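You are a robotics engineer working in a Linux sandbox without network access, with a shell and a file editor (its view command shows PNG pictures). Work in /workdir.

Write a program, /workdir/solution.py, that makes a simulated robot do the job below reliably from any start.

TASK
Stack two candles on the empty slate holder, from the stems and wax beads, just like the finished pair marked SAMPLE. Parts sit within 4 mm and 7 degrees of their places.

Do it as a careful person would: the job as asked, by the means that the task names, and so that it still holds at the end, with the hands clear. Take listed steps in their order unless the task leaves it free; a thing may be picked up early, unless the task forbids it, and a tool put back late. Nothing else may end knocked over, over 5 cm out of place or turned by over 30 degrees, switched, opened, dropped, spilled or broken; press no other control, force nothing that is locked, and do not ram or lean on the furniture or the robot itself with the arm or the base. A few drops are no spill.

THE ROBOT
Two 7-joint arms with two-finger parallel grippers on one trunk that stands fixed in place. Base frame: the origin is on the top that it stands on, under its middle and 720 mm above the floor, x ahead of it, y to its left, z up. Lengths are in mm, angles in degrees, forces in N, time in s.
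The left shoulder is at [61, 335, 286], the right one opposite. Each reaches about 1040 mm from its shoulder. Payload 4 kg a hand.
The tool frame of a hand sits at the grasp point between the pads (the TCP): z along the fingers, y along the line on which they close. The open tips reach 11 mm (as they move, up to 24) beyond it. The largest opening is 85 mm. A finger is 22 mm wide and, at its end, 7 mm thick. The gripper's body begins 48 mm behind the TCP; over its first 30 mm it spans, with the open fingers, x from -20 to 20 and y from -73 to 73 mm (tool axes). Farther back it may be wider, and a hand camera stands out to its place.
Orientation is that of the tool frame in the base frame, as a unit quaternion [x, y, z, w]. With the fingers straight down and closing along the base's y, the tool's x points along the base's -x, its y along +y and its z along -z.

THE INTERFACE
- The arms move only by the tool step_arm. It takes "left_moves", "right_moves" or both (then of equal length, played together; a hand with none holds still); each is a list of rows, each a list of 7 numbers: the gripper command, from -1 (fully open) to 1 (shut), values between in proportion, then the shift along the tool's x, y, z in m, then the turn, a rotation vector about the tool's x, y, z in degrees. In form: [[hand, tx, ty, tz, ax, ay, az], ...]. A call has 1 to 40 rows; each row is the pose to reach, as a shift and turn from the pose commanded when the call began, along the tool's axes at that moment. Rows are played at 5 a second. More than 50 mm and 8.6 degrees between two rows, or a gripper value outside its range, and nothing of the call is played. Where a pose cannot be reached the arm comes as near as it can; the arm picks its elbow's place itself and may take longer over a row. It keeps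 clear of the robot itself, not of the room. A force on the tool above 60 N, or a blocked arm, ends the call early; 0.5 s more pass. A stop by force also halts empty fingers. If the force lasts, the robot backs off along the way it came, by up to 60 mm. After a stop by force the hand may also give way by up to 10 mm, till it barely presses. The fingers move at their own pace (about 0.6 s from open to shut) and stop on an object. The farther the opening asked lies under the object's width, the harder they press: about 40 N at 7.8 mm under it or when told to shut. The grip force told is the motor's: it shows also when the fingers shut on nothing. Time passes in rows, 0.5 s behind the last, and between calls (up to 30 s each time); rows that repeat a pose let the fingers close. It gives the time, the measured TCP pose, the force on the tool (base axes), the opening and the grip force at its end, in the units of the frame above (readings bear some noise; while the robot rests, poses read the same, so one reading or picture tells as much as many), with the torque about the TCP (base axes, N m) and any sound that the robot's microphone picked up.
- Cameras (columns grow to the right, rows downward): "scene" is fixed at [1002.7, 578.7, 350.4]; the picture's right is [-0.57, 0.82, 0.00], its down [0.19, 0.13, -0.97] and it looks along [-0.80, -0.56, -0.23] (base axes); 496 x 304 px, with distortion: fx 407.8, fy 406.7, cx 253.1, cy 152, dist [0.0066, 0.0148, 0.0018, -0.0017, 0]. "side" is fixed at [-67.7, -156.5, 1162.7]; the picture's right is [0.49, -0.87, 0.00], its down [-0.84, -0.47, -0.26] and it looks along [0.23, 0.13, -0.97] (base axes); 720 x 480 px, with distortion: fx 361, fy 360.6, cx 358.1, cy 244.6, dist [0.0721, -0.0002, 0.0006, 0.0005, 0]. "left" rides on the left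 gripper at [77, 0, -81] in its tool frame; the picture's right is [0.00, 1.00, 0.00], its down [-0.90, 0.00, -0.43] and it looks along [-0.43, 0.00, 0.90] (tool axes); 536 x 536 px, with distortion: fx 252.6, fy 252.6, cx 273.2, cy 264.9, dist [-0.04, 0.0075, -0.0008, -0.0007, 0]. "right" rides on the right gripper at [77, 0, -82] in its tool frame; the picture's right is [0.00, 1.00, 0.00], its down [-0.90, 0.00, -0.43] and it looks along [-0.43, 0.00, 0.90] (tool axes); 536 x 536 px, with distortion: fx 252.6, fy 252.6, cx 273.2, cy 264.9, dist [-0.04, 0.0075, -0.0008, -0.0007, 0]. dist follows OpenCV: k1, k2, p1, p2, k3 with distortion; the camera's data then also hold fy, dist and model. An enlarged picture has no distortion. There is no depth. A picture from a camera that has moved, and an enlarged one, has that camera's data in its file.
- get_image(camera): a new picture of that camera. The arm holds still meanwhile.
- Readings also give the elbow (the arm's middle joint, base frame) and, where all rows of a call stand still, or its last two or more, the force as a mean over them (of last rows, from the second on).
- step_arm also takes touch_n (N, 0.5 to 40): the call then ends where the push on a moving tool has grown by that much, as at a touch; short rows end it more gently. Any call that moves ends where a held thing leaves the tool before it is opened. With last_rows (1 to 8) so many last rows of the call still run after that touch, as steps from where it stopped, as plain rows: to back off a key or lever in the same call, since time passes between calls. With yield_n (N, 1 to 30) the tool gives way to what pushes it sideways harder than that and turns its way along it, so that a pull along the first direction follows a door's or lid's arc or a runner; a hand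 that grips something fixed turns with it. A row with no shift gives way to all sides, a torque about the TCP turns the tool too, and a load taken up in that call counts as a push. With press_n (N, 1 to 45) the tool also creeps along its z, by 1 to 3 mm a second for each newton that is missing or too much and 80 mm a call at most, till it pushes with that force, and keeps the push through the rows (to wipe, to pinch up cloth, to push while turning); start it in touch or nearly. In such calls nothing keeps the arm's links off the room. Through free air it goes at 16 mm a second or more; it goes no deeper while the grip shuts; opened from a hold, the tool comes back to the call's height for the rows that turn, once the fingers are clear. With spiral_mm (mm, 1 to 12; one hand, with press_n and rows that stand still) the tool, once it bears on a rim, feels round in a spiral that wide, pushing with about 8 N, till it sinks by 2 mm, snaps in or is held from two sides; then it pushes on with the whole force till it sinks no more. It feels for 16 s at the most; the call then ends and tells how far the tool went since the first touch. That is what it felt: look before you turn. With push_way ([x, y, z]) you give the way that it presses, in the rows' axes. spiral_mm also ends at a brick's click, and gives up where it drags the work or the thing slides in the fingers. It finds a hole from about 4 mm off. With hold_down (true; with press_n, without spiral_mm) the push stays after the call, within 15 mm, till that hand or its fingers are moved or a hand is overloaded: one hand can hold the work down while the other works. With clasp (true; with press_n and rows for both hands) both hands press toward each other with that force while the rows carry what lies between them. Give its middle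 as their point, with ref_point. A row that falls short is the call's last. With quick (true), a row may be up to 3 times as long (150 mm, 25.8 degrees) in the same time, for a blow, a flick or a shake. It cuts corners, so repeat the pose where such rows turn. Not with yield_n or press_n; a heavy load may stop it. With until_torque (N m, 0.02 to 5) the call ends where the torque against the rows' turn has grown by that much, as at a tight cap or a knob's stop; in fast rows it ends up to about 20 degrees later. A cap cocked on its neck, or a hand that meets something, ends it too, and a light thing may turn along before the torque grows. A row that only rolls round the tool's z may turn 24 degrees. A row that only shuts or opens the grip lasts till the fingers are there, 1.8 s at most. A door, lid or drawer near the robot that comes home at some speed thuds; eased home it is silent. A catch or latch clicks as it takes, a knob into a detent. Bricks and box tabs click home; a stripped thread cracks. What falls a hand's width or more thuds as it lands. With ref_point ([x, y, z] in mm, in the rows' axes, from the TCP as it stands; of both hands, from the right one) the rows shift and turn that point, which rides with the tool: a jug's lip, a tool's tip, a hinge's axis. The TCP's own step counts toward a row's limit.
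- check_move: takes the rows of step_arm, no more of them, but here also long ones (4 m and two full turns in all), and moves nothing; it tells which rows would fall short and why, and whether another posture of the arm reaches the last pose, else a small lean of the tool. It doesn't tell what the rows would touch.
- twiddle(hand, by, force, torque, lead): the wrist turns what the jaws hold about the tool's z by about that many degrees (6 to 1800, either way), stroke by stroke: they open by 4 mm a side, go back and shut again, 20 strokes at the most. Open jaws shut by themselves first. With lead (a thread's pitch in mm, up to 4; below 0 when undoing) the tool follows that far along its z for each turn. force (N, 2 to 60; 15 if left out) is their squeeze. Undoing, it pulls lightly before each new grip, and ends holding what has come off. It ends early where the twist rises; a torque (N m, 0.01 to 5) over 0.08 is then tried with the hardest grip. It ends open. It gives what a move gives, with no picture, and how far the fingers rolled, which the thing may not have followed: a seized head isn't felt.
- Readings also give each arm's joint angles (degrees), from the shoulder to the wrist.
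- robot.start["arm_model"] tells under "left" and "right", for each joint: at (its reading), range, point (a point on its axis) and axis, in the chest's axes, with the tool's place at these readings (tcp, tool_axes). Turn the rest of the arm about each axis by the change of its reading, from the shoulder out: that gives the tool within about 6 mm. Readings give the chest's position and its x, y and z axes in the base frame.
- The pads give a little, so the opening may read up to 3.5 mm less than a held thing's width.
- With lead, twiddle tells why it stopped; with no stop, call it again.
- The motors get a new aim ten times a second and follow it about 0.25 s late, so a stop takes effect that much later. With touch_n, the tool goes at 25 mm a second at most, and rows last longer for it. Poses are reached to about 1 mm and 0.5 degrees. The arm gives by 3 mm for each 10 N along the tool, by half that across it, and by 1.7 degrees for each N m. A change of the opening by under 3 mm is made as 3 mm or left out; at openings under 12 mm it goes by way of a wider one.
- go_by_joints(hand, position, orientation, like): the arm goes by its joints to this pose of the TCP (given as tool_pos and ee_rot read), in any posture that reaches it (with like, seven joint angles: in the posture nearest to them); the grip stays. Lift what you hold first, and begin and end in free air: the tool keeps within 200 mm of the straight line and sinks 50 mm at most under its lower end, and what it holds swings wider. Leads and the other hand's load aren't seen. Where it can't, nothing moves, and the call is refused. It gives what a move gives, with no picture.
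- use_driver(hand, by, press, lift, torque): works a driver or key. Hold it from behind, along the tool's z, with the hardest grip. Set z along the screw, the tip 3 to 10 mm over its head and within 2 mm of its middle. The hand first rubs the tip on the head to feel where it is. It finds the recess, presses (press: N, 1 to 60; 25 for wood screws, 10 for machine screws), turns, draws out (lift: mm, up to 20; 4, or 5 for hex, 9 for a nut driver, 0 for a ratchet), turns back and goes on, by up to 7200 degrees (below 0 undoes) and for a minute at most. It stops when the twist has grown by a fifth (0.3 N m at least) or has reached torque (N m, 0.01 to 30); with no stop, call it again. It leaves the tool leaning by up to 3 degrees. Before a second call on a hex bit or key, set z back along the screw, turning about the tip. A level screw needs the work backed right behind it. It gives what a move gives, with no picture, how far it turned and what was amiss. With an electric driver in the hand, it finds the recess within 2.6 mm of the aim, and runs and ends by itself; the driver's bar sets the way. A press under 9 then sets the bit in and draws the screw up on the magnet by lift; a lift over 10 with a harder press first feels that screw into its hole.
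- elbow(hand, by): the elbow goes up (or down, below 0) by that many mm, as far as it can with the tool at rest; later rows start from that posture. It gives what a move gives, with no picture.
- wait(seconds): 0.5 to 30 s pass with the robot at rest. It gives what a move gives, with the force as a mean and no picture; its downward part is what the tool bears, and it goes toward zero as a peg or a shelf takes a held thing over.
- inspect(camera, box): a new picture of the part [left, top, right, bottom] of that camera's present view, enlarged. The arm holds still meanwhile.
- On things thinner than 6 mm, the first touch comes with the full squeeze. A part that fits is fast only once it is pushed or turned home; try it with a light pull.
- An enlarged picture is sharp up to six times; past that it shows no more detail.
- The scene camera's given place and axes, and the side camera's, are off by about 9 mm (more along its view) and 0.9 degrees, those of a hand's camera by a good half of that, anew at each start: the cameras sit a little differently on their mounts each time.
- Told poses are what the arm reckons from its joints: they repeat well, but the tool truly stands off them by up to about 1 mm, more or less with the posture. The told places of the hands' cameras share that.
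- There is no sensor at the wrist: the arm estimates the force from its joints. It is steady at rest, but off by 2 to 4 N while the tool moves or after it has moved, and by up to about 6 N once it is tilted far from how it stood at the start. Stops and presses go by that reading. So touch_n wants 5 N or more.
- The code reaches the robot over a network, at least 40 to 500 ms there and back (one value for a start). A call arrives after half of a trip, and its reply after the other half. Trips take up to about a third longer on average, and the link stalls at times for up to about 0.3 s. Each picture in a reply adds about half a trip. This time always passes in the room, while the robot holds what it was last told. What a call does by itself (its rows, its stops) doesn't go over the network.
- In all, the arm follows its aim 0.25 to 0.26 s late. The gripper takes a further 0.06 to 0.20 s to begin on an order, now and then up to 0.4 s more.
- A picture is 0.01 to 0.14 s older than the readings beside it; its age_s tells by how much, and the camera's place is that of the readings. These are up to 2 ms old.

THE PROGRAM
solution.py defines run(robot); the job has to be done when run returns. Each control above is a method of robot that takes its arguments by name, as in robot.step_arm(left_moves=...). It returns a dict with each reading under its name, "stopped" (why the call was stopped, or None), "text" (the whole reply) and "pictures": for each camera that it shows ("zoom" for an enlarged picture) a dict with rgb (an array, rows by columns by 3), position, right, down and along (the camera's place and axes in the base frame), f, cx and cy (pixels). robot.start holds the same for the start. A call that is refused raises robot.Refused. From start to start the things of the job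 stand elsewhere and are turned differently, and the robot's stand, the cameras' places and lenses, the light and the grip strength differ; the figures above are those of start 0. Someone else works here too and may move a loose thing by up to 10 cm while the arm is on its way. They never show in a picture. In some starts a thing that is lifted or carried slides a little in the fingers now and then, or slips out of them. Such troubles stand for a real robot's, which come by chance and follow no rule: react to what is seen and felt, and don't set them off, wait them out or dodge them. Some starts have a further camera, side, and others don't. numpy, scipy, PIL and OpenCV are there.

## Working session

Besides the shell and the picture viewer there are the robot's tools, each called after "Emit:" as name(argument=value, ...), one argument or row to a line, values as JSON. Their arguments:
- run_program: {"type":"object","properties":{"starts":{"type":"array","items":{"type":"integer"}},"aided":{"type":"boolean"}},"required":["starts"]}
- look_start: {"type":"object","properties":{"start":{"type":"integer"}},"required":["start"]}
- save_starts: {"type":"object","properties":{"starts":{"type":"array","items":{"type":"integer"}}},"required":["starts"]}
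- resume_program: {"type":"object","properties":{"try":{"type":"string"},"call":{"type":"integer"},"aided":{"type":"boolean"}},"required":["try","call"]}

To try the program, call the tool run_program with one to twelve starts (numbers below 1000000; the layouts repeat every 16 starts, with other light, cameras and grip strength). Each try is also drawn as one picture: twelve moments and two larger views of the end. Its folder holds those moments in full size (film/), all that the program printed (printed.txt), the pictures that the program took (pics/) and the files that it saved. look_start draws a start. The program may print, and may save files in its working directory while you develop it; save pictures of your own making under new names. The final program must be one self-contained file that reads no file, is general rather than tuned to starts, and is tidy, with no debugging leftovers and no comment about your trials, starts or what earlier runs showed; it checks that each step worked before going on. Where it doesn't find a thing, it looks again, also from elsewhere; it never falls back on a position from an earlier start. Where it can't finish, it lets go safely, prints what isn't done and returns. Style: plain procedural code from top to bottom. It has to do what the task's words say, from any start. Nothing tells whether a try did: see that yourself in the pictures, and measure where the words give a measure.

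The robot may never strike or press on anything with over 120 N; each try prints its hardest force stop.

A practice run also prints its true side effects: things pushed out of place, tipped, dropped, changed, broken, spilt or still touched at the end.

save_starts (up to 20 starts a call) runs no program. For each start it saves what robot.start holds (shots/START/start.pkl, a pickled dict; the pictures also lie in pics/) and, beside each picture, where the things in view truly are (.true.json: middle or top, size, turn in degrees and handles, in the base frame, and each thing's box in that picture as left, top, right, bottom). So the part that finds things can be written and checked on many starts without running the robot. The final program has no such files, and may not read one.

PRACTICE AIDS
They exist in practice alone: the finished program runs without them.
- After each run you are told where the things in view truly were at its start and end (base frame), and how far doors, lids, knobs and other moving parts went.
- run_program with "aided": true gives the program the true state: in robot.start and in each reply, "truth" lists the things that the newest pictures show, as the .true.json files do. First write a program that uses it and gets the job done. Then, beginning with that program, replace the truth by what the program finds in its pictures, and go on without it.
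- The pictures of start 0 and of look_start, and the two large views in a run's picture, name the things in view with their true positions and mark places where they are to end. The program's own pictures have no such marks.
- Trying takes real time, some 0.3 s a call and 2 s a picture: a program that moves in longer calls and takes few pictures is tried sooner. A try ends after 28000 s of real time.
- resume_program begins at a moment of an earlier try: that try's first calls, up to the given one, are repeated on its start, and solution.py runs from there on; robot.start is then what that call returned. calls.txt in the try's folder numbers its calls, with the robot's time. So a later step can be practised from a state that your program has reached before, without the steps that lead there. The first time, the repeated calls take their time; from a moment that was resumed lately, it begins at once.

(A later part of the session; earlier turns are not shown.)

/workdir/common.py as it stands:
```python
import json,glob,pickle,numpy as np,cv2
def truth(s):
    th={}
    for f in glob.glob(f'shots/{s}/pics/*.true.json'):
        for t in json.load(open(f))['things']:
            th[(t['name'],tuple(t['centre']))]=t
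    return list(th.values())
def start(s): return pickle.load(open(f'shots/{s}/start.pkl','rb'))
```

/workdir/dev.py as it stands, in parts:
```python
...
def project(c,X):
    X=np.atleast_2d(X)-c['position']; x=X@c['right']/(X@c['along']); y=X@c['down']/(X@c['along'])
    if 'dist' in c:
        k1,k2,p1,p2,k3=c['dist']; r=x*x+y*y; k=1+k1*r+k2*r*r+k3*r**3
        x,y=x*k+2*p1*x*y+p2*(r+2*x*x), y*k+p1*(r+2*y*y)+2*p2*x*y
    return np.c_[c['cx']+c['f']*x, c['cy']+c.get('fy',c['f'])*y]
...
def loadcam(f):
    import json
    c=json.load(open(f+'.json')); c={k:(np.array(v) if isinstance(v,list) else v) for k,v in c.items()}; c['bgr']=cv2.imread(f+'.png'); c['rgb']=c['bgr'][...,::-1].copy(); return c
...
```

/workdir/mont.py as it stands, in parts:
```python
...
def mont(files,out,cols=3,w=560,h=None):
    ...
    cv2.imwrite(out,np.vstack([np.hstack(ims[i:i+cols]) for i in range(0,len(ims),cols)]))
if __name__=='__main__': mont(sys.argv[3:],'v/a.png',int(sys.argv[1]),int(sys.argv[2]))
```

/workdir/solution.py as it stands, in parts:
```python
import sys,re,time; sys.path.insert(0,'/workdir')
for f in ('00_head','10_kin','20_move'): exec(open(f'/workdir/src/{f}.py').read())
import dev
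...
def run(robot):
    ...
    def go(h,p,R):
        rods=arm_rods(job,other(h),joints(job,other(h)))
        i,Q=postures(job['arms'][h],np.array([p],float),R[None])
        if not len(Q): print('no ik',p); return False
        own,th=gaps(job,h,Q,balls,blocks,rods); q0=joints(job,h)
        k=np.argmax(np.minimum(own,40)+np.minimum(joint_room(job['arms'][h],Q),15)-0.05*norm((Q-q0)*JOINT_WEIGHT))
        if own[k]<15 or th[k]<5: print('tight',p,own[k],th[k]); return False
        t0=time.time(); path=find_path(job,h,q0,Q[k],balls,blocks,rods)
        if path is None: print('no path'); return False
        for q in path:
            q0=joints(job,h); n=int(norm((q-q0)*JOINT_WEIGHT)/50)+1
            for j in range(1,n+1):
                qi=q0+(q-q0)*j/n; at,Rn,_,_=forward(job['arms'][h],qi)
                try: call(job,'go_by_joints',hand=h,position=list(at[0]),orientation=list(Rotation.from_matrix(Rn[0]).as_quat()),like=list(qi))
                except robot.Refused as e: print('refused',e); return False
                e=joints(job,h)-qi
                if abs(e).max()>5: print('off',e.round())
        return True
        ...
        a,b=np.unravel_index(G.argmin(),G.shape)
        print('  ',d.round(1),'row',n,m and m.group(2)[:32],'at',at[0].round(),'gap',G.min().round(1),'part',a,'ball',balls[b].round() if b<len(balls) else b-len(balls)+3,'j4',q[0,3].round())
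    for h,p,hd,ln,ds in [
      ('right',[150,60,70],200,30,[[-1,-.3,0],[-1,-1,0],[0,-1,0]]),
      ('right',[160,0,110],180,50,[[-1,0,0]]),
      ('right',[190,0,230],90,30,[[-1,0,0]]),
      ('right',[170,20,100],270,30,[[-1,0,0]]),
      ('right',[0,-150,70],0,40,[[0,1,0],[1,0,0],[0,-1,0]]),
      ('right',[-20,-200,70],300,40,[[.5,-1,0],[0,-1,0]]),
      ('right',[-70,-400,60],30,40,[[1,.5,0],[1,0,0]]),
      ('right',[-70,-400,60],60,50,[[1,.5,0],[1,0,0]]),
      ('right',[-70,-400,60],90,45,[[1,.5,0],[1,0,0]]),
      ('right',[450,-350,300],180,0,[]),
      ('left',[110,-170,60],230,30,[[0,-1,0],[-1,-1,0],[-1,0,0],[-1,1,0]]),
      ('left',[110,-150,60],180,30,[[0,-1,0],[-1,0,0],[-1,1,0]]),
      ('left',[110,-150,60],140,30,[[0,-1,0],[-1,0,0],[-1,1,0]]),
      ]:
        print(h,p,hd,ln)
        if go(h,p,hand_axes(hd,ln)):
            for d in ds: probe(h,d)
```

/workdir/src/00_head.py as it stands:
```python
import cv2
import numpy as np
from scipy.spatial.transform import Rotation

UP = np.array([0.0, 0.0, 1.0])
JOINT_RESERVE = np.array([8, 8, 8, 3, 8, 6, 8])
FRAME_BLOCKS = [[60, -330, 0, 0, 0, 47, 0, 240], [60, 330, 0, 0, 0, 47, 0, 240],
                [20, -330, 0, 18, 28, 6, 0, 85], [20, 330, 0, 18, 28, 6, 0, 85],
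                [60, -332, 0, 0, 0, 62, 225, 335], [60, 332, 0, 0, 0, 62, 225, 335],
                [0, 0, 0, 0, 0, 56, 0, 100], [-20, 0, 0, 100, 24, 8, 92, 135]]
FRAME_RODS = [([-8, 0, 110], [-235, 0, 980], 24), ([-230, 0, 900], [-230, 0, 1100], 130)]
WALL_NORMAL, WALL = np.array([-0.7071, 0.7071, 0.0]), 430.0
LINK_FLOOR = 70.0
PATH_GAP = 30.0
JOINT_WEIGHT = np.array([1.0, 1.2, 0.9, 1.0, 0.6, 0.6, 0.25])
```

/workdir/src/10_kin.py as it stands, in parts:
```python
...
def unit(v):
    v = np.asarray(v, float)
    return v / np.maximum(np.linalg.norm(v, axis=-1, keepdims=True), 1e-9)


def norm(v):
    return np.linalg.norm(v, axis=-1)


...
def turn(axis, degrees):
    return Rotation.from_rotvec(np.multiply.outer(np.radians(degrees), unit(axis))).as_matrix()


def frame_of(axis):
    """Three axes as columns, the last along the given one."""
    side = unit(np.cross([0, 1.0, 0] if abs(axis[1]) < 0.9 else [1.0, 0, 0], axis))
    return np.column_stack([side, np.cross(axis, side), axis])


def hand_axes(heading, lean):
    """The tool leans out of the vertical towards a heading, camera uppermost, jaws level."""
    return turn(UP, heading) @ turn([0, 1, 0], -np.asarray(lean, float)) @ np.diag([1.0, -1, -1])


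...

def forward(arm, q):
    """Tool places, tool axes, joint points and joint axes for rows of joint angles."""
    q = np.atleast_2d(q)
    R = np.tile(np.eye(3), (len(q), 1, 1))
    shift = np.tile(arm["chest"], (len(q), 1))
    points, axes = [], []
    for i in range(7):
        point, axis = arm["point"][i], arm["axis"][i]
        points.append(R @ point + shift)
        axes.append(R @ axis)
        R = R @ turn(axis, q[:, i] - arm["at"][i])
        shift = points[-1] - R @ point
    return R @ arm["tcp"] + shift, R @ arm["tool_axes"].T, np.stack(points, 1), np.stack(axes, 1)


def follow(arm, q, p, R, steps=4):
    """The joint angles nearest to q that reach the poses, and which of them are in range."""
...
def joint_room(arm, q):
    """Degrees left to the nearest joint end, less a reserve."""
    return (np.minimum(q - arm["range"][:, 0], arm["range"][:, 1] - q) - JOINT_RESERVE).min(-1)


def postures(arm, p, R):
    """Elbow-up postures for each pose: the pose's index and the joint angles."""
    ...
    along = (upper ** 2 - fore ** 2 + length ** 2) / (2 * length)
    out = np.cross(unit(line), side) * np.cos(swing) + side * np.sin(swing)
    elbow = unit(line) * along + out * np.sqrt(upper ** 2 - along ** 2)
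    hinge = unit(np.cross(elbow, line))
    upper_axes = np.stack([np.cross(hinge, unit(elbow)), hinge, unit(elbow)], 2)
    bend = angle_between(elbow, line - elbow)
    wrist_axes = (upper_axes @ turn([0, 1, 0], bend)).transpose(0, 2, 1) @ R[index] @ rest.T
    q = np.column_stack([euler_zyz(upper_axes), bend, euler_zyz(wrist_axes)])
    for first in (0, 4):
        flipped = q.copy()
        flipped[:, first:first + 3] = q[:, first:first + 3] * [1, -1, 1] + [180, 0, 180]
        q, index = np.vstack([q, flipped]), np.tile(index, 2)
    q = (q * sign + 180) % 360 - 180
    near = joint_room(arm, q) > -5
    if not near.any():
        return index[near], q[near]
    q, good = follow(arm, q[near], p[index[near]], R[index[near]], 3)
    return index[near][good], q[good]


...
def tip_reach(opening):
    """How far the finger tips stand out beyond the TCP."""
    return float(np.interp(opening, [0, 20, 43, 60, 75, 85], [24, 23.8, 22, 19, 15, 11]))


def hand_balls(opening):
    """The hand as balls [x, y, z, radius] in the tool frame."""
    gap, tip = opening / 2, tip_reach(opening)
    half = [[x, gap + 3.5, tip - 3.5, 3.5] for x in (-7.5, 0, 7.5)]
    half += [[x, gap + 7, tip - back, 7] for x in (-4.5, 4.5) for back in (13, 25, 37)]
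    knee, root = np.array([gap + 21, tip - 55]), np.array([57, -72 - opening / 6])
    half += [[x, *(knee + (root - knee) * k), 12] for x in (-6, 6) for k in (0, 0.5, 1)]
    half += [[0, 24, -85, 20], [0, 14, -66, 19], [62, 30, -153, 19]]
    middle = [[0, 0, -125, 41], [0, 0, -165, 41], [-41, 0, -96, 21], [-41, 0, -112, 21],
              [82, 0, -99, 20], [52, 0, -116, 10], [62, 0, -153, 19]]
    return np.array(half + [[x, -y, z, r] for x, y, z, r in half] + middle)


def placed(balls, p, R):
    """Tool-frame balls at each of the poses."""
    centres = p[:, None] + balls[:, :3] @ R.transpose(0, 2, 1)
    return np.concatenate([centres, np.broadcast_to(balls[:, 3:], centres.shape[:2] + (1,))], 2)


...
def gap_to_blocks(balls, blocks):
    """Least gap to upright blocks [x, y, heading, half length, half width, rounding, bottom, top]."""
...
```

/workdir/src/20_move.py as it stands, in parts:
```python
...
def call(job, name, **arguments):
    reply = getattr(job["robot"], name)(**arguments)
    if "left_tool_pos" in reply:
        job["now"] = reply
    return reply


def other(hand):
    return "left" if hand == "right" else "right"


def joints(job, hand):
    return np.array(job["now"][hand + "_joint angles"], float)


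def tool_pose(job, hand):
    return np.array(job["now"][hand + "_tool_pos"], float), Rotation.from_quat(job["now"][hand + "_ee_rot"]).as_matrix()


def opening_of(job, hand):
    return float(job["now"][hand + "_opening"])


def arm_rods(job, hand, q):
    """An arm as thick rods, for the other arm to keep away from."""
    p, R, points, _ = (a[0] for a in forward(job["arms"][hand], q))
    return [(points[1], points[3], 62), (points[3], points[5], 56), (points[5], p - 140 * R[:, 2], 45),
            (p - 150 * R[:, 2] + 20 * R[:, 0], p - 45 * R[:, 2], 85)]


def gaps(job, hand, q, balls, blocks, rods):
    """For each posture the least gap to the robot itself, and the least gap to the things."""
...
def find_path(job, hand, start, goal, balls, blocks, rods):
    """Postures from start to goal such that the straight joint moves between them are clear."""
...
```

Emit:
run_program(
  starts=[4],
)

```text
start 4: the program ran to its end; ended at 88 s after 51 calls; force stops 0; side effects: none; picture: runs/007_start4/film.png
truly, at the start (base frame, mm): slate holder middle [184.0, -42.0, 17.0], turned 46.0 degrees; wax stem middle [-109.0, -233.0, 79.0], turned 135.0 degrees; wax stem middle [368.0, 248.0, 79.0], turned 133.0 degrees; blue wax bead middle [476.0, 237.0, 8.0], turned 23.0 degrees; pink wax bead middle [-13.0, -229.0, 20.0], turned 178.0 degrees; yellow wax bead middle [33.0, -97.0, 16.0], turned 141.0 degrees; green wax bead middle [278.0, 279.0, 11.0], turned 68.0 degrees; red wax bead middle [-72.0, -318.0, 19.0], turned 118.0 degrees; purple wax bead middle [94.0, -211.0, 14.0], turned 129.0 degrees; orange wax bead middle [210.0, 147.0, 17.0], turned -100.0 degrees; white wax bead middle [319.0, 31.0, 13.0], turned -65.0 degrees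; teal wax bead middle [-190.0, -205.0, 14.0], turned -34.0 degrees; brown wax bead middle [406.0, 289.0, 15.0], turned -32.0 degrees; right bead board middle [337.0, 161.0, 15.0], turned 43.0 degrees
truly, at the end (base frame, mm): slate holder middle [184.0, -42.0, 17.0], turned 46.0 degrees; wax stem middle [-109.0, -233.0, 79.0], turned 135.0 degrees; wax stem middle [368.0, 248.0, 79.0], turned 133.0 degrees; blue wax bead middle [476.0, 237.0, 8.0], turned 23.0 degrees; pink wax bead middle [-13.0, -229.0, 20.0], turned 178.0 degrees; yellow wax bead middle [33.0, -97.0, 16.0], turned 141.0 degrees; green wax bead middle [278.0, 279.0, 11.0], turned 68.0 degrees; red wax bead middle [-72.0, -318.0, 19.0], turned 118.0 degrees; purple wax bead middle [94.0, -211.0, 14.0], turned 129.0 degrees; orange wax bead middle [210.0, 147.0, 17.0], turned -100.0 degrees; white wax bead middle [319.0, 31.0, 13.0], turned -65.0 degrees; teal wax bead middle [-190.0, -205.0, 14.0], turned -34.0 degrees; brown wax bead middle [406.0, 289.0, 15.0], turned -32.0 degrees; left bead board middle [-21.0, -205.0, 15.0], turned 45.0 degrees; stacking candle sample middle [-61.0, 175.0, 81.0], turned 66.0 degrees; right bead board middle [337.0, 161.0, 15.0], turned 43.0 degrees
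0
off [-6.  1. -5. -0. -2.  1.  2.]
off [-69.   5.  23.   0.  -1.  83.   1.]
refused it found no way there; nothing moved
right [-20, -200, 70] 300 40
tight [-20, -200, 70] -13.816755864784042 134.7854677592337
right [-70, -400, 60] 30 40
   [0.9 0.4 0. ] row 28  the arm would meet the robot's  at [   5. -363.   59.] gap -9.5 part 2 ball [  8. -28.  17.   4.] j4 140.0
   [1. 0. 0.] row 30  the arm would meet the robot's  at [  20. -400.   59.] gap -2.8 part 2 ball [  4. -32.   8.   7.] j4 138.0
right [-70, -400, 60] 60 50
   [0.9 0.4 0. ] row 22  the arm would meet the robot's  at [ -11. -370.   60.] gap 1.6 part 2 ball [ 8. 28. 17.  4.] j4 131.0
   [1. 0. 0.] row 36  the arm would meet the robot's  at [  38. -400.   60.] gap 2.7 part 2 ball [  8. -28.  17.   4.] j4 132.0
right [-70, -400, 60] 90 45
   [0.9 0.4 0. ] row 20  the arm would meet the robot's  at [ -16. -373.   60.] gap -9.5 part 2 ball [ 8. 28. 17.  4.] j4 138.0
   [1. 0. 0.] row 25  the arm would meet the robot's  at [   5. -400.   60.] gap 7.9 part 0 ball [ 8. 28. 17.  4.] j4 135.0
right [450, -350, 300] 180 0
left [110, -170, 60] 230 30
   [ 0. -1.  0.] row 30  the arm would meet the robot's  at [ 110. -260.   60.] gap -2.3 part 0 ball [ 82.   0. -99.  20.] j4 95.0
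   [-0.7 -0.7  0. ] row 37  the arm would meet the robot's  at [  31. -248.   60.] gap 1.3 part 4 ball [  62.  -30. -153.   19.] j4 102.0
   [-1.  0.  0.] every row is in reach
   [-1.  0.  0.] row 40 None at [ -10. -170.   60.] gap 40.6 part 6 ball [ -6.  57. -80.  12.] j4 118.0
   [-0.7  0.7  0. ] row 37  the arm would meet the robot's  at [ 31. -91.  60.] gap -23.1 part 7 ball [-41.   0. -96.  21.] j4 131.0
left [110, -150, 60] 180 30
   [ 0. -1.  0.] row 35  the arm would meet the robot's  at [ 110. -255.   60.] gap 5.5 part 4 ball [  62.  -30. -153.   19.] j4 64.0
   [-1.  0.  0.] every row is in reach
   [-1.  0.  0.] row 40 None at [ -10. -150.   60.] gap 33.4 part 6 ball [  6.  52. -57.  12.] j4 97.0
   [-0.7  0.7  0. ] row 34  the arm would meet the robot's  at [ 38. -78.  60.] gap -17.4 part 7 ball [ -6.  52. -57.  12.] j4 109.0
left [110, -150, 60] 140 30
   [ 0. -1.  0.] row 22  the arm would meet the robot's  at [ 110. -216.   60.] gap 3.2 part 0 ball [  6. -57. -80.  12.] j4 49.0
   [-1.  0.  0.] row 36  the arm would meet the other ar at [   2. -150.   60.] gap -14.1 part 4 ball 11 j4 75.0
   [-0.7  0.7  0. ] row 37  the arm would meet the robot's  at [ 32. -72.  60.] gap -4.0 part 6 ball [ 8. 28. 17.  4.] j4 92.0
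```

```bash
cd /workdir && cat $(ls -d runs/* | tail -1)/printed.txt
```

```text
right [150, 60, 70] 200 30
   [-1.  -0.3  0. ] row 37  the arm would meet the robot's  at [43. 28. 70.] gap -25.5 part 7 ball [  0. -14. -66.  19.] j4 109.0
   [-0.7 -0.7  0. ] row 40  the arm would meet the robot's  at [ 64. -25.  70.] gap -20.0 part 7 ball [  6.  46. -34.  12.] j4 118.0
   [ 0. -1.  0.] every row is in reach
   [ 0. -1.  0.] row 40 None at [149. -61.  70.] gap 44.3 part 7 ball [ 4. 32.  8.  7.] j4 116.0
right [160, 0, 110] 180 50
   [-1.  0.  0.] every row is in reach
   [-1.  0.  0.] row 40 None at [ 40.  -1. 110.] gap -10.5 part 6 ball [-8. 28. 17.  4.] j4 116.0
right [190, 0, 230] 90 30
off [-6.  0. -5. -0. -1.  0.  1.]
   [-1.  0.  0.] every row is in reach
   [-1.  0.  0.] row 40 None at [ 70.   0. 229.] gap 34.1 part 8 ball [  6. -46. -34.  12.] j4 138.0
right [170, 20, 100] 270 30
   [-1.  0.  0.] row 35  the arm would meet the robot's  at [ 65.  20. 100.] gap -18.8 part 6 ball [-8. 28. 17.  4.] j4 94.0
right [0, -150, 70] 0 40
off [-6.  1. -5. -0. -2.  1.  2.]
off [-69.   5.  23.   0.  -1.  83.   1.]
refused it found no way there; nothing moved
right [-20, -200, 70] 300 40
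tight [-20, -200, 70] -13.816755864784042 134.7854677592337
right [-70, -400, 60] 30 40
   [0.9 0.4 0. ] row 28  the arm would meet the robot's  at [   5. -363.   59.] gap -9.5 part 2 ball [  8. -28.  17.   4.] j4 140.0
   [1. 0. 0.] row 30  the arm would meet the robot's  at [  20. -400.   59.] gap -2.8 part 2 ball [  4. -32.   8.   7.] j4 138.0
right [-70, -400, 60] 60 50
   [0.9 0.4 0. ] row 22  the arm would meet the robot's  at [ -11. -370.   60.] gap 1.6 part 2 ball [ 8. 28. 17.  4.] j4 131.0
   [1. 0. 0.] row 36  the arm would meet the robot's  at [  38. -400.   60.] gap 2.7 part 2 ball [  8. -28.  17.   4.] j4 132.0
right [-70, -400, 60] 90 45
   [0.9 0.4 0. ] row 20  the arm would meet the robot's  at [ -16. -373.   60.] gap -9.5 part 2 ball [ 8. 28. 17.  4.] j4 138.0
   [1. 0. 0.] row 25  the arm would meet the robot's  at [   5. -400.   60.] gap 7.9 part 0 ball [ 8. 28. 17.  4.] j4 135.0
right [450, -350, 300] 180 0
left [110, -170, 60] 230 30
   [ 0. -1.  0.] row 30  the arm would meet the robot's  at [ 110. -260.   60.] gap -2.3 part 0 ball [ 82.   0. -99.  20.] j4 95.0
   [-0.7 -0.7  0. ] row 37  the arm would meet the robot's  at [  31. -248.   60.] gap 1.3 part 4 ball [  62.  -30. -153.   19.] j4 102.0
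   [-1.  0.  0.] every row is in reach
   [-1.  0.  0.] row 40 None at [ -10. -170.   60.] gap 40.6 part 6 ball [ -6.  57. -80.  12.] j4 118.0
   [-0.7  0.7  0. ] row 37  the arm would meet the robot's  at [ 31. -91.  60.] gap -23.1 part 7 ball [-41.   0. -96.  21.] j4 131.0
left [110, -150, 60] 180 30
   [ 0. -1.  0.] row 35  the arm would meet the robot's  at [ 110. -255.   60.] gap 5.5 part 4 ball [  62.  -30. -153.   19.] j4 64.0
   [-1.  0.  0.] every row is in reach
   [-1.  0.  0.] row 40 None at [ -10. -150.   60.] gap 33.4 part 6 ball [  6.  52. -57.  12.] j4 97.0
   [-0.7  0.7  0. ] row 34  the arm would meet the robot's  at [ 38. -78.  60.] gap -17.4 part 7 ball [ -6.  52. -57.  12.] j4 109.0
left [110, -150, 60] 140 30
   [ 0. -1.  0.] row 22  the arm would meet the robot's  at [ 110. -216.   60.] gap 3.2 part 0 ball [  6. -57. -80.  12.] j4 49.0
   [-1.  0.  0.] row 36  the arm would meet the other ar at [   2. -150.   60.] gap -14.1 part 4 ball 11 j4 75.0
   [-0.7  0.7  0. ] row 37  the arm would meet the robot's  at [ 32. -72.  60.] gap -4.0 part 6 ball [ 8. 28. 17.  4.] j4 92.0
```

```bash
cd /workdir && python3 - <<'E'
import re
s=open('solution.py').read()
s=s.replace("try: call(job,'go_by_joints'","try: r=call(job,'go_by_joints'")
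s=s.replace("if abs(e).max()>5: print('off',e.round())","print('   q',qi.round(),'off',e.round(),at[0].round(),tool_pose(job,h)[0],r['stopped'],r['time_s'],r['text'].split('time_s')[0],[g.round() for g in gaps(job,h,qi,balls,blocks,rods)])")
s=s.replace("print('refused',e)","print('refused',e,qi.round(),at.round())")
s=s[:s.index("      ('right',[-20,-200,70]")]+"""      ]:
        print(h,p,hd,ln)
        go(h,p,hand_axes(hd,ln))
        call(job,'get_image',camera=h)
"""
open('solution.py','w').write(s)
E
```

```text
(no output)
```

Emit:
run_program(
  starts=[4],
)

```text
start 4: the program ran to its end; ended at 40 s after 19 calls; force stops 0; side effects: none; picture: runs/008_start4/film.png
truly, at the start (base frame, mm): slate holder middle [184.0, -42.0, 17.0], turned 46.0 degrees; wax stem middle [-109.0, -233.0, 79.0], turned 135.0 degrees; wax stem middle [368.0, 248.0, 79.0], turned 133.0 degrees; blue wax bead middle [476.0, 237.0, 8.0], turned 23.0 degrees; pink wax bead middle [-13.0, -229.0, 20.0], turned 178.0 degrees; yellow wax bead middle [33.0, -97.0, 16.0], turned 141.0 degrees; green wax bead middle [278.0, 279.0, 11.0], turned 68.0 degrees; red wax bead middle [-72.0, -318.0, 19.0], turned 118.0 degrees; purple wax bead middle [94.0, -211.0, 14.0], turned 129.0 degrees; orange wax bead middle [210.0, 147.0, 17.0], turned -100.0 degrees; white wax bead middle [319.0, 31.0, 13.0], turned -65.0 degrees; teal wax bead middle [-190.0, -205.0, 14.0], turned -34.0 degrees; brown wax bead middle [406.0, 289.0, 15.0], turned -32.0 degrees; right bead board middle [337.0, 161.0, 15.0], turned 43.0 degrees
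truly, at the end (base frame, mm): slate holder middle [184.0, -42.0, 17.0], turned 46.0 degrees; wax stem middle [-109.0, -233.0, 79.0], turned 135.0 degrees; wax stem middle [368.0, 248.0, 79.0], turned 133.0 degrees; blue wax bead middle [476.0, 237.0, 8.0], turned 23.0 degrees; pink wax bead middle [-13.0, -229.0, 20.0], turned 178.0 degrees; yellow wax bead middle [33.0, -97.0, 16.0], turned 141.0 degrees; green wax bead middle [278.0, 279.0, 11.0], turned 68.0 degrees; red wax bead middle [-72.0, -318.0, 19.0], turned 118.0 degrees; purple wax bead middle [94.0, -211.0, 14.0], turned 129.0 degrees; orange wax bead middle [210.0, 147.0, 17.0], turned -100.0 degrees; white wax bead middle [319.0, 31.0, 13.0], turned -65.0 degrees; teal wax bead middle [-190.0, -205.0, 14.0], turned -34.0 degrees; brown wax bead middle [406.0, 289.0, 15.0], turned -32.0 degrees
right [150, 60, 70] 200 30
   q [ 62.  46.   0.  95. -22.  65. 152.] off [-2.  0. -4.  0.  2. -1. -2.] [150.  60.  70.] [149.4  59.4  69.8] None 3.6  [array([59.]), array([169.])]
right [160, 0, 110] 180 50
   q [ 31.  49. -20. 101. -22.  69. 146.] off [-0. -0. -0.  0. -0. -0. -0.] [160.  -0. 110.] [160.3  -0.3 110.5] None 5.8  [array([51.]), array([206.])]
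right [190, 0, 230] 90 30
   q [ 43.  23. -10. 117. -30.  49. 106.] off [ 1. -0.  1.  0. -1.  0.  1.] [170.  13. 156.] [169.2  12.2 156.1] None 8.6  [array([49.]), array([215.])]
   q [ 54.  -2.   1. 134. -38.  29.  67.] off [-6.  0. -5.  0. -1.  0.  1.] [190.  -0. 230.] [190.1  -0.5 229.3] None 11.4  [array([102.]), array([234.])]
right [170, 20, 100] 270 30
   q [ 66.  15.  10. 120. -32.  45.  -3.] off [-2.  0. -2.  0.  0. -0.  0.] [168.  29. 181.] [168.5  27.8 180.6] None 15.9  [array([71.]), array([199.])]
   q [ 83.  32.  25. 106. -24.  61. -75.] off [-1. -0. -2.  0.  1. -0. -1.] [162.  27. 125.] [161.   27.3 124.7] None 20.3  [array([46.]), array([192.])]
   q [ 101.   49.   40.   92.  -17.   77. -146.] off [-0. -0. -0.  0.  0. -0.  0.] [170.  20. 100.] [169.9  20.2 100.5] None 24.7  [array([25.]), array([157.])]
right [0, -150, 70] 0 40
   q [  97.   21.   40.  107.  -36.   43. -127.] off [-1. -0. -2. -0.  1. -0. -1.] [205. 145. 216.] [205.2 145.4 216.7] None 27.6  [array([135.]), array([187.])]
   q [  94.   -6.   40.  122.  -54.    9. -108.] off [-6.  1. -6. -0. -3.  1.  2.] [326. 107. 399.] [326.  106.7 399.4] None 30.3  [array([187.]), array([374.])]
   q [ 91. -34.  40. 137. -73. -24. -89.] off [ 1. -1.  1.  0.  1. -1. -1.] [ 431. -112.  441.] [ 430.6 -111.6  440.2] None 32.9  [array([164.]), array([470.])]
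   q [118. -48.  17. 138. -80. -24. -59.] off [-3.  1. -0. -0. -0.  2. -0.] [150.   2. 555.] [149.9   2.6 555.7] None 35.1  [array([158.]), array([407.])]
   q [144. -63.  -7. 138. -89. -22. -27.] off [-69.   4.  23.   1.  -1.  82.   1.] [ -75. -153.  639.] [ -75.4 -153.   638.8] None 40.1  [array([116.]), array([471.])]
refused it found no way there; nothing moved [ 105.  -34.   13.  131. -115.   40.  -35.] [[-98. -11. 666.]]
```

```bash
cd /workdir && python3 - <<'E'
from dev import *; from mont import mont
import glob
ims=[]
def wire(im,c,pts,col,o,k):
    uv=(project(c,np.array(pts,float))-o+0.5)*k
    for a,b in zip(uv,uv[1:]): cv2.line(im,tuple(a.astype(int)),tuple(b.astype(int)),col,1)
fs=['runs/006_start4/pics/021_left','runs/004_start4/pics/022_left','runs/006_start4/pics/033_right','runs/003_start4/pics/003_zoom','shots/15/pics/000_scene','shots/6/pics/000_scene']
for f in fs:
    c=loadcam(f); u=project(c,[0,0,70])[0]; d=(np.array([0,0,70])-c['position'])@c['along']; w=int(150*c['f']/d); o=(u-w).astype(int); k=520/(2*w)
    im=cv2.warpAffine(c['bgr'],np.array([[k,0,(0.5-o[0])*k],[0,k,(0.5-o[1])*k]]),(520,520),flags=cv2.INTER_CUBIC); im=(255*(im/255.)**0.6).astype(np.uint8)
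    t=np.linspace(0,6.283,40)
    for z in (0,45): wire(im,c,np.c_[52*np.cos(t),52*np.sin(t),t*0+z],(255,0,0),o,k)
    for z in (90,108): wire(im,c,[[72,27,z],[72,-27,z],[-75,-35,z],[-110,0,z],[-75,35,z],[72,27,z]],(0,255,255),o,k)
    wire(im,c,[[-8,0,110],[-235,0,980]],(0,0,255),o,k)
    ims.append(im)
mont(ims,'v/a.png',3,520)
E
```

```text
(no output)
```

View /workdir/v/a.png

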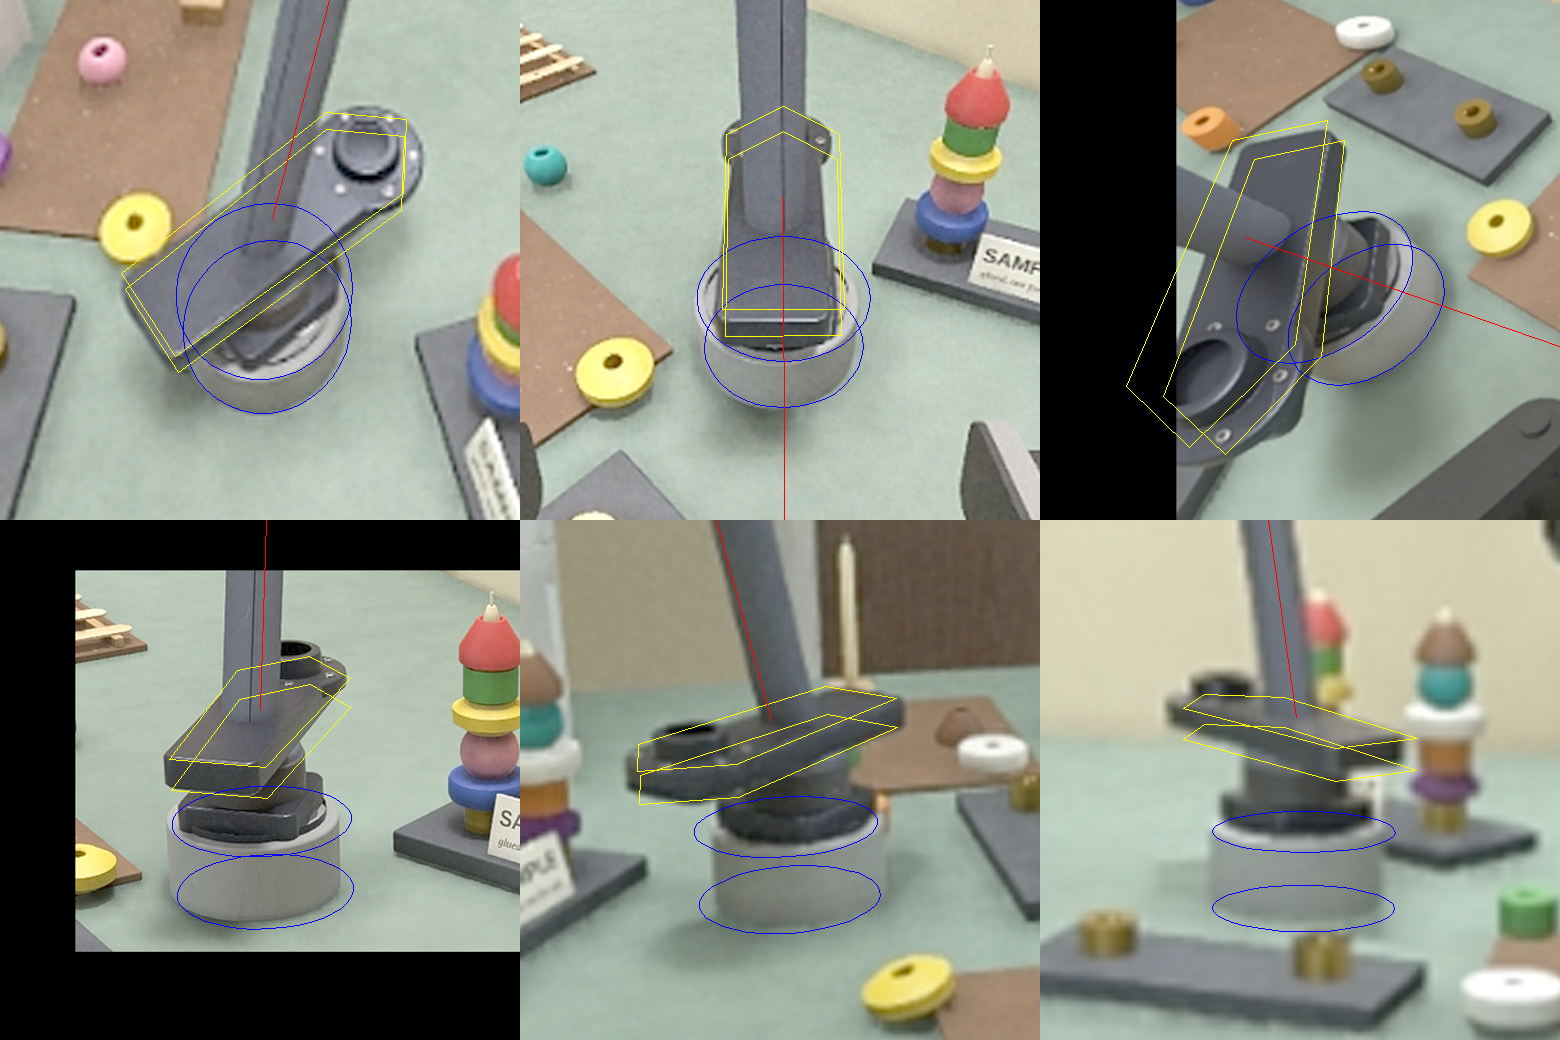

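```bash
cd /workdir
python3 - <<'E'
s=open('src/00_head.py').read()
s=s.replace("[0, 0, 0, 0, 0, 56, 0, 100], [-20, 0, 0, 100, 24, 8, 92, 135]]","[0, 0, 0, 0, 0, 52, 0, 48], [0, 0, 0, 0, 0, 47, 48, 90],\n                [20, 0, 0, 50, 25, 3, 85, 109], [-60, 0, 0, 20, 0, 37, 85, 121]]")
s=s.replace("([-8, 0, 110], [-235, 0, 980], 24)","([-6, 0, 110], [-235, 0, 980], 23)")
s+='''PARKED = {"left": [-45, 5, 0, 100, 0, 75], "right": [-50, 5, 0, 100, 0, 75]}
STEM_LENGTH, STEM_RADIUS = 146.0, 5.0
SLATE_TOP, SOCKET_TOP, BOARD_TOP = 14.0, 34.0, 6.0
SIZES = dict(disc=(25, 16), saucer=(22.5, 20), drum=(16.5, 22), ball=(18, 28), cone=(19, 26), stem=(5, 146))
KINDS = dict(blue="disc", white="disc", yellow="saucer", purple="saucer", green="drum", orange="drum", pink="ball", teal="ball", red="cone", brown="cone")
'''
open('src/00_head.py','w').write(s)
s=open('src/10_kin.py').read()
s=s.replace('''    for first in (0, 4):
        flipped = q.copy()
        flipped[:, first:first + 3] = q[:, first:first + 3] * [1, -1, 1] + [180, 0, 180]
        q, index = np.vstack([q, flipped]), np.tile(index, 2)
''','''    leaning_back = q * [1, -1, 1, 1, 1, 1, 1] + [180, 0, 180, 0, 0, 0, 0]
    q, index = np.vstack([q, leaning_back]), np.tile(index, 2)
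''')
s=s.replace('''    return (np.minimum(q - arm["range"][:, 0], arm["range"][:, 1] - q) - JOINT_RESERVE).min(-1)''','''    return np.minimum(q - arm["low"], arm["high"] - q).min(-1)''')
s=s.replace('''[82, 0, -99, 20], [52''','''[12, 0, -56, 8], [82, 0, -99, 20], [52''')
s=s.replace('''def forward(arm, q):''','''def read_arm(start, hand):
    """The arm's model, with its joints kept off their ends and away from singular postures."""
    arm = {key: np.array(value, float) for key, value in start["arm_model"][hand].items()}
    arm["axis"], arm["chest"] = unit(arm["axis"]), np.array(start["chest position"], float)
    arm["low"] = np.maximum(arm["range"][:, 0] + JOINT_RESERVE, [-180, -25, -115, 20, -130, 14, -180])
    arm["high"] = np.minimum(arm["range"][:, 1] - JOINT_RESERVE, [180, 100, 115, 180, 130, 180, 180])
    return arm


def forward(arm, q):''')
open('src/10_kin.py','w').write(s)
E
cat > src/25_go.py <<'E'


def grip_value(opening):
    return float(np.clip(1 - opening / 42.5, -1, 1))


def set_opening(job, hand, opening):
    job["grip"][hand] = grip_value(opening)
    call(job, "step_arm", **{hand + "_moves": [[job["grip"][hand], 0, 0, 0, 0, 0, 0]] * 3})


def straight_rows(job, hand, p, R, step):
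    at, now = tool_pose(job, hand)
    shift = now.T @ (p - at)
    spin = np.zeros(3) if R is None else Rotation.from_matrix(now.T @ R).as_rotvec(degrees=True)
    count = int(min(40, max(norm(shift) / step, norm(spin) / 4) + 1))
    return [[job["grip"][hand], *(shift * k / 1000), *(spin * k)] for k in np.arange(1, count + 1) / count]


def glide(job, hand, p, R=None, step=14.0, **options):
    """A straight move; tells whether it ran to its end."""
    reply = call(job, "step_arm", **{hand + "_moves": straight_rows(job, hand, p, R, step)}, **options)
    return reply["stopped"] is None


def in_reach(job, hand, p, R=None):
    return "fall short" not in call(job, "check_move", **{hand + "_moves": straight_rows(job, hand, p, R, 8.0)})["text"]


def carried_balls(job, hand):
    """The hand with whatever it holds."""
    balls = hand_balls(opening_of(job, hand))
    held = job["held"][hand]
    return balls if held is None else np.vstack([balls, thing_balls(held)])


def travel(job, hand, goal):
    """Takes the arm to a posture along a clear path; tells whether it got there."""
    arm, holding = job["arms"][hand], job["held"][hand] is not None
    rods = arm_rods(job, other(hand), joints(job, other(hand)))
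    for _ in range(3):
        path = find_path(job, hand, joints(job, hand), goal, carried_balls(job, hand), obstacles(job), rods)
        if path is None:
            return False
        on_course = True
        for corner in path:
            start = joints(job, hand)
            for q in legs(arm, start, corner):
                p, R = (a[0] for a in forward(arm, q)[:2])
                try:
                    reply = call(job, "go_by_joints", hand=hand, position=p.tolist(), like=q.tolist(),
                                 orientation=Rotation.from_matrix(R).as_quat().tolist())
                except job["robot"].Refused as refusal:
                    trace("refused", refusal, q.round())
                    on_course = False
                    break
                if holding and lost_hold(job, hand):
                    return False
                off = norm(forward(arm, joints(job, hand))[2][0] - forward(arm, q)[2][0]).max()
                if reply["stopped"] or off > 35 or abs(joints(job, hand) - q).max() > 45:
                    trace("off course", reply["stopped"], q.round(), joints(job, hand))
                    on_course = False
                    break
            if not on_course:
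                break
        if on_course:
            return True
    return False


def legs(arm, start, end):
    """Postures along a straight joint move, spaced so that the tool stays near the chord of each leg."""
    for count in range(1, 9):
        q = start + (end - start) * np.linspace(0, 1, 2 * count + 1)[:, None]
        p = forward(arm, q)[0]
        bulge = p[1::2] - (p[:-1:2] + p[2::2]) / 2
        if norm(bulge).max() < 35 and abs(end - start)[:6].max() / count < 70 and abs(end - start)[6] / count < 130:
            break
    return q[2::2]


def parked(job, hand):
    return np.append(PARKED[hand], np.clip(joints(job, hand)[6], -160, 160))


def park(job, hand):
    return abs(joints(job, hand) - parked(job, hand)).max() < 15 or travel(job, hand, parked(job, hand))


def lost_hold(job, hand):
    return opening_of(job, hand) < 0.55 * job["held"][hand]["width"]
E
cat > src/40_plan.py <<'E'
# ---------------------------------------------------------------- planning grasps and placements

def thing_balls(thing):
    """A bead or stem as balls, in the frame that its centre and axis are given in."""
    radius, height = SIZES[thing["kind"]]
    if thing["kind"] == "stem":
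        return np.array([[*(thing["centre"] + thing["axis"] * k), 6] for k in np.linspace(-67, 67, 12)])
    ball = min(radius, height / 2)
    ring = frame_of(thing["axis"])[:, :2] @ np.array([np.cos(np.arange(8) * np.pi / 4), np.sin(np.arange(8) * np.pi / 4)])
    return np.column_stack([thing["centre"] + ring.T * (radius - ball), np.full(8, ball)])


def thing_blocks(thing):
    radius, height = SIZES[thing["kind"]]
    (x, y, z), axis = thing["centre"], thing["axis"]
    upright, flat = abs(axis[2]), norm(axis[:2])
    half_high = height / 2 * upright + radius * flat
    heading = np.degrees(np.arctan2(axis[1], axis[0]))
    return [[x, y, heading, height / 2 * flat, 0, radius, z - half_high, z + half_high]]


def holder_blocks(sockets):
    middle, along = sockets.mean(0), sockets[1] - sockets[0]
    slate = [*middle[:2], np.degrees(np.arctan2(along[1], along[0])), 100, 42.5, 0, 0, SLATE_TOP]
    return [slate] + [[*socket[:2], 0, 0, 0, 15, 0, SOCKET_TOP] for socket in sockets]


def obstacles(job, without=()):
    """All known things as upright blocks."""
    blocks = list(job["fixtures"])
    if job["sockets"] is not None and "holder" not in without:
        blocks += holder_blocks(job["sockets"])
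    for name, thing in job["things"].items():
        if name not in without and thing["centre"] is not None:
            blocks += thing_blocks(thing)
    return blocks


def ground(job):
    """The table and the boards, which finger tips may come very close to."""
    return [[0, 0, 0, 3000, 3000, 0, -50, 0]] + [[*board, 117.5, 77.5, 0, 0, BOARD_TOP] for board in job["boards"]]


def nearby(blocks, point, distance=420):
    return [block for block in blocks if norm(block[:2] - point[:2]) < distance + block[3]]


def quality(own, things):
    """1 for ample room, 0 for the least that will do, below 0 for too little."""
    return np.minimum(np.minimum((own - 7) / 20, (things - 2) / 9), 1)


def descents(job, hand, p, R, rises, balls, blocks):
    """Postures above the poses, and the room that each has on its way straight down through the rises."""
    arm = job["arms"][hand]
    index, top = postures(arm, p + UP * rises[0], R)
    room = np.full((len(index), len(rises)), -9.0)
    rods = arm_rods(job, other(hand), parked(job, other(hand)))
    blocks = nearby(blocks, p.mean(0))
    alive, q, least = np.arange(len(index)), top, np.ones(len(index))
    for k, rise in enumerate(rises):
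        if not len(alive):
            break
        q, good = follow(arm, q, p[index[alive]] + UP * rise, R[index[alive]], 3 if k else 0)
        least = np.minimum(least, np.minimum(quality(*gaps(job, hand, q, balls, blocks, rods)), 0.6 + joint_room(arm, q) / 10))
        good &= least > 0
        alive, q, least = alive[good], q[good], least[good]
        room[alive, k] = least
    return index, top, room


def effort(job, hand, q, start=None):
    """A small cost for long ways and strained postures."""
    start = joints(job, hand) if start is None else start
    return norm((q - start) * JOINT_WEIGHT) / 900 + (abs(q[..., 2]) + abs(q[..., 4])) / 1200


def grasp_point(kind, lean, level):
    """Where a thing's middle lies in the tool frame when the pads' lowest corner is this far above its foot."""
    radius, height = SIZES[kind]
    axes = hand_axes(0.0, lean)
    tip = tip_reach(2 * radius)
    if kind == "stem":
        return np.array([0, 0, tip - 15]) + axes[2] * (height / 2 - level)
    sin, cos = np.sin(np.radians(lean)), np.cos(np.radians(lean))
    corner = np.array([-np.sign(lean) * 7.5, 0, tip - 3.5])
    ahead = np.sign(lean) * np.interp(abs(lean), [0, 20, 45, 60], [7.5, 3, 0, -2])
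    return corner + axes.T @ [ahead, 0, height / 2 - level - 3.5]


def plan_grasps(job, hand, name, lean):
    """The best grasp of a thing at this lean from its axis, or None."""
    thing = job["things"][name]
    kind, (radius, height) = thing["kind"], SIZES[thing["kind"]]
    opening = 2 * radius + (20 if kind == "stem" else 13)
    levels = {"stem": [95, 120], "cone": [1.0, 2.5], "ball": [2.5, 5, 8], "drum": [2.5, 5, 8]}.get(kind, [1.5, 3.5, 6])
    headings = np.arange(0, 360, 10.0)
    R = frame_of(thing["axis"]) @ hand_axes(headings, np.full(len(headings), lean))
    chosen = np.full(len(R), -1)
    points = np.array([grasp_point(kind, lean, level) for level in levels])
    for k in reversed(range(len(levels))):
        p = thing["centre"] - R @ points[k]
        floor_gap = np.minimum(*(gap_to_blocks(placed(hand_balls(w), p, R), ground(job)) for w in (opening, 2 * radius)))
        chosen[floor_gap > 0.4] = k
    R, chosen = R[chosen >= 0], chosen[chosen >= 0]
    if not len(R):
        return None
    p = thing["centre"] - R @ points[chosen]
    rises = np.array([75, 50, 25, 10, 0.0])
    balls = np.vstack([hand_balls(opening), hand_balls(2 * radius)[[0, 2]] * [1, 1, 1, 1]])
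    index, top, room = descents(job, hand, p, R, rises, hand_balls(opening), obstacles(job, [name]))
    if not len(index) or room[:, -1].max() < 0:
        return None
    worth = room[:, -1] - 0.2 * chosen[index] - effort(job, hand, top)
    k = worth.argmax()
    i = index[k]
    held = dict(name=name, kind=kind, width=2 * radius, centre=points[chosen[i]], axis=R[i].T @ thing["axis"])
    return dict(hand=hand, lean=lean, p=p[i], R=R[i], posture=top[k], rise=rises[0], opening=opening, held=held,
                room=room[k, -1], worth=worth[k])


def plan_placing(job, hand, held, seat, axis, hover, without, stem=None, start=None):
    """The best way to lower a held thing until its middle is at the seat, from this much higher up."""
    headings = np.arange(0, 360, 7.5)
    R = frame_of(axis) @ turn(UP, headings) @ frame_of(held["axis"]).T
    p = seat - R @ held["centre"]
    drops = [36.0, 24.0, 12.0, 0.0] if stem else [0.0]
    rises = np.array([*np.linspace(hover, drops[0], 4)[:-1], *drops]) if hover > drops[0] + 3 else np.linspace(hover, 0, 4)
    balls = hand_balls(held["width"] + 12)
    index, top, room = descents(job, hand, p, R, rises, balls, obstacles(job, without))
    if not len(index):
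        return None
    if stem:
        for k, rise in enumerate(rises):
            if gap_to_blocks(placed(balls, p[:1] + UP * rise, R[:1]), thing_blocks(stem))[0] < 2:
                room[:, k:] = -9
    allowed = rises <= drops[0]
    worth = np.where((room > 0) & allowed, room - rises / 70 - effort(job, hand, top, start)[:, None], -9)
    if worth.max() == -9:
        return None
    k, end = np.unravel_index(worth.argmax(), worth.shape)
    return dict(p=p[index[k]], R=R[index[k]], posture=top[k], drop=rises[end], room=room[k, end], worth=worth[k, end])
E
cat > feas.py <<'E'
import sys,time
for f in ('00_head','10_kin','20_move','25_go','40_plan'): exec(open(f'/workdir/src/{f}.py').read())
from common import *
def trace(*a): print(*a)
def world(job,T):
    job['things']={}; job['fixtures']=[]; job['boards']=[]
    for t in T:
        n=t['name']; c=np.array(t['centre'],float)
        if n=='slate holder':
            d=np.array([np.cos(np.radians(t['yaw'])),np.sin(np.radians(t['yaw'])),0])*50; d*=np.sign(d[0]+d[1]); c[2]=34
            job['sockets']=np.array([c-d,c+d])
        elif n=='wax stem':
            job['things']['stem%d'%(c[0]>0)]=dict(kind='stem',centre=c,axis=UP.copy()); job['fixtures'].append([c[0],c[1],0,0,0,23,0,30])
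            if c[0]<0: job['boards'].append([c[0]+88,c[1]+28,45.])
        elif n=='right bead board': job['boards'].append([c[0],c[1],t['yaw']])
    for t in T:
        n=t['name']; c=np.array(t['centre'],float)
        if n.endswith('wax bead'):
            a=UP.copy()
            if t['tilt']>1:
                b=min(job['boards'],key=lambda b:norm(c[:2]-b[:2])); Rb=turn(UP,b[2]); l=Rb.T@(c-[b[0],b[1],0]); e=abs(l[:2])-[117.5,77.5]; o=np.zeros(3); k=e.argmax(); o[k]=np.sign(l[k])
                a=unit(UP+Rb@o*np.tan(np.radians(t['tilt'])))
            job['things'][n.split()[0]]=dict(kind=KINDS[n.split()[0]],centre=c,axis=a)
ORDER=[['blue','pink','yellow','green','red'],['purple','orange','white','teal','brown']]
def newjob(S,robot=None):
    return dict(robot=robot,now=S,arms={h:read_arm(S,h) for h in ('left','right')},random=np.random.default_rng(0),held=dict(left=None,right=None),grip=dict(left=-1,right=-1),sockets=None)
def place_for(job,hand,held,k,stack,start=None):
    s=job['sockets'][k]
    if held['kind']=='stem': return plan_placing(job,hand,held,s+UP*(SLATE_TOP-SOCKET_TOP+73),UP,55,[held['name']],start=start)
    h=SIZES[held['kind']][1]; z=SOCKET_TOP+sum(SIZES[KINDS[n]][1] for n in stack[1:])
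    return plan_placing(job,hand,held,s+UP*(z-SOCKET_TOP+h/2+1),UP,172-z,[held['name']]+stack,stem=job['things'][stack[0]],start=start)
if __name__=='__main__':
  for s in map(int,sys.argv[1:]):
    S=start(s); job=newjob(S); world(job,truth(s)); print('==',s); t0=time.time()
    for k in (0,1):
        stack=[]
        for n in ['stem%d'%k]+ORDER[k]:
            opts=[];picks=[]
            for lean in (32,42,52):
                for hand in ('right','left'):
                    g=plan_grasps(job,hand,n,lean)
                    if g is None: continue
                    picks.append((round(g['room'],2),hand[0],lean))
                    pl=place_for(job,hand,g['held'],k,stack)
                    if pl: opts.append((round(min(g['room'],pl['room']),2),hand[0],lean,round(g['room'],2),round(pl['room'],2),pl['drop']))
                if opts and max(opts)[0]>0.7: break
            if not opts or max(opts)[0]<0.7: print('  ',n,job['things'][n]['centre'],str(max(opts) if opts else None).replace('np.float64',''),str(max(picks) if picks else None).replace('np.float64',''))
            th=job['things'][n]; z=SOCKET_TOP+sum(SIZES[KINDS[m]][1] for m in stack[1:])+SIZES[th['kind']][1]/2 if stack else 87
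            th['centre']=np.array([*job['sockets'][k][:2],z]); th['axis']=UP.copy(); stack.append(n)
    print('  t',round(time.time()-t0))
E
(python3 feas.py 0 1 2 3 4 5 6 7 > v/f1.txt 2>&1 &  python3 feas.py 8 9 10 11 12 13 14 15 > v/f2.txt 2>&1; wait); cat v/f1.txt v/f2.txt
```

```text
== 0
Traceback (most recent call last):
  File "/workdir/feas.py", line 41, in <module>
    g=plan_grasps(job,hand,n,lean)
  File "<string>", line 108, in plan_grasps
ValueError: matmul: Input operand 1 has a mismatch in its core dimension 0, with gufunc signature (n?,k),(k,m?)->(n?,m?) (size 36 is different from 3)
== 8
Traceback (most recent call last):
  File "/workdir/feas.py", line 41, in <module>
    g=plan_grasps(job,hand,n,lean)
  File "<string>", line 108, in plan_grasps
ValueError: matmul: Input operand 1 has a mismatch in its core dimension 0, with gufunc signature (n?,k),(k,m?)->(n?,m?) (size 36 is different from 3)
```

```bash
cd /workdir && sed -i 's/p = thing\["centre"\] - R @ points\[chosen\]/p = thing["centre"] - np.einsum("nij,nj->ni", R, points[chosen])/; /balls = np.vstack(\[hand_balls(opening), hand_balls(2/d' src/40_plan.py
export OMP_NUM_THREADS=1; (python3 feas.py 0 1 2 3 4 5 6 7 > v/f1.txt 2>&1 &  python3 feas.py 8 9 10 11 12 13 14 15 > v/f2.txt 2>&1; wait); cat v/f1.txt v/f2.txt
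```

```text
== 0
  t 5
== 1
  t 4
== 2
  t 5
== 3
  t 4
== 4
  t 5
== 5
  t 4
== 6
  t 4
== 7
  t 4
== 8
  t 5
== 9
  t 4
== 10
  t 5
== 11
   red [  -6. -389.   13.] ((0.68), 'r', 52, (0.68), (1.0), (0.0)) ((0.68), 'r', 52)
  t 4
== 12
  t 3
== 13
  t 4
== 14
  t 3
== 15
  t 4
```

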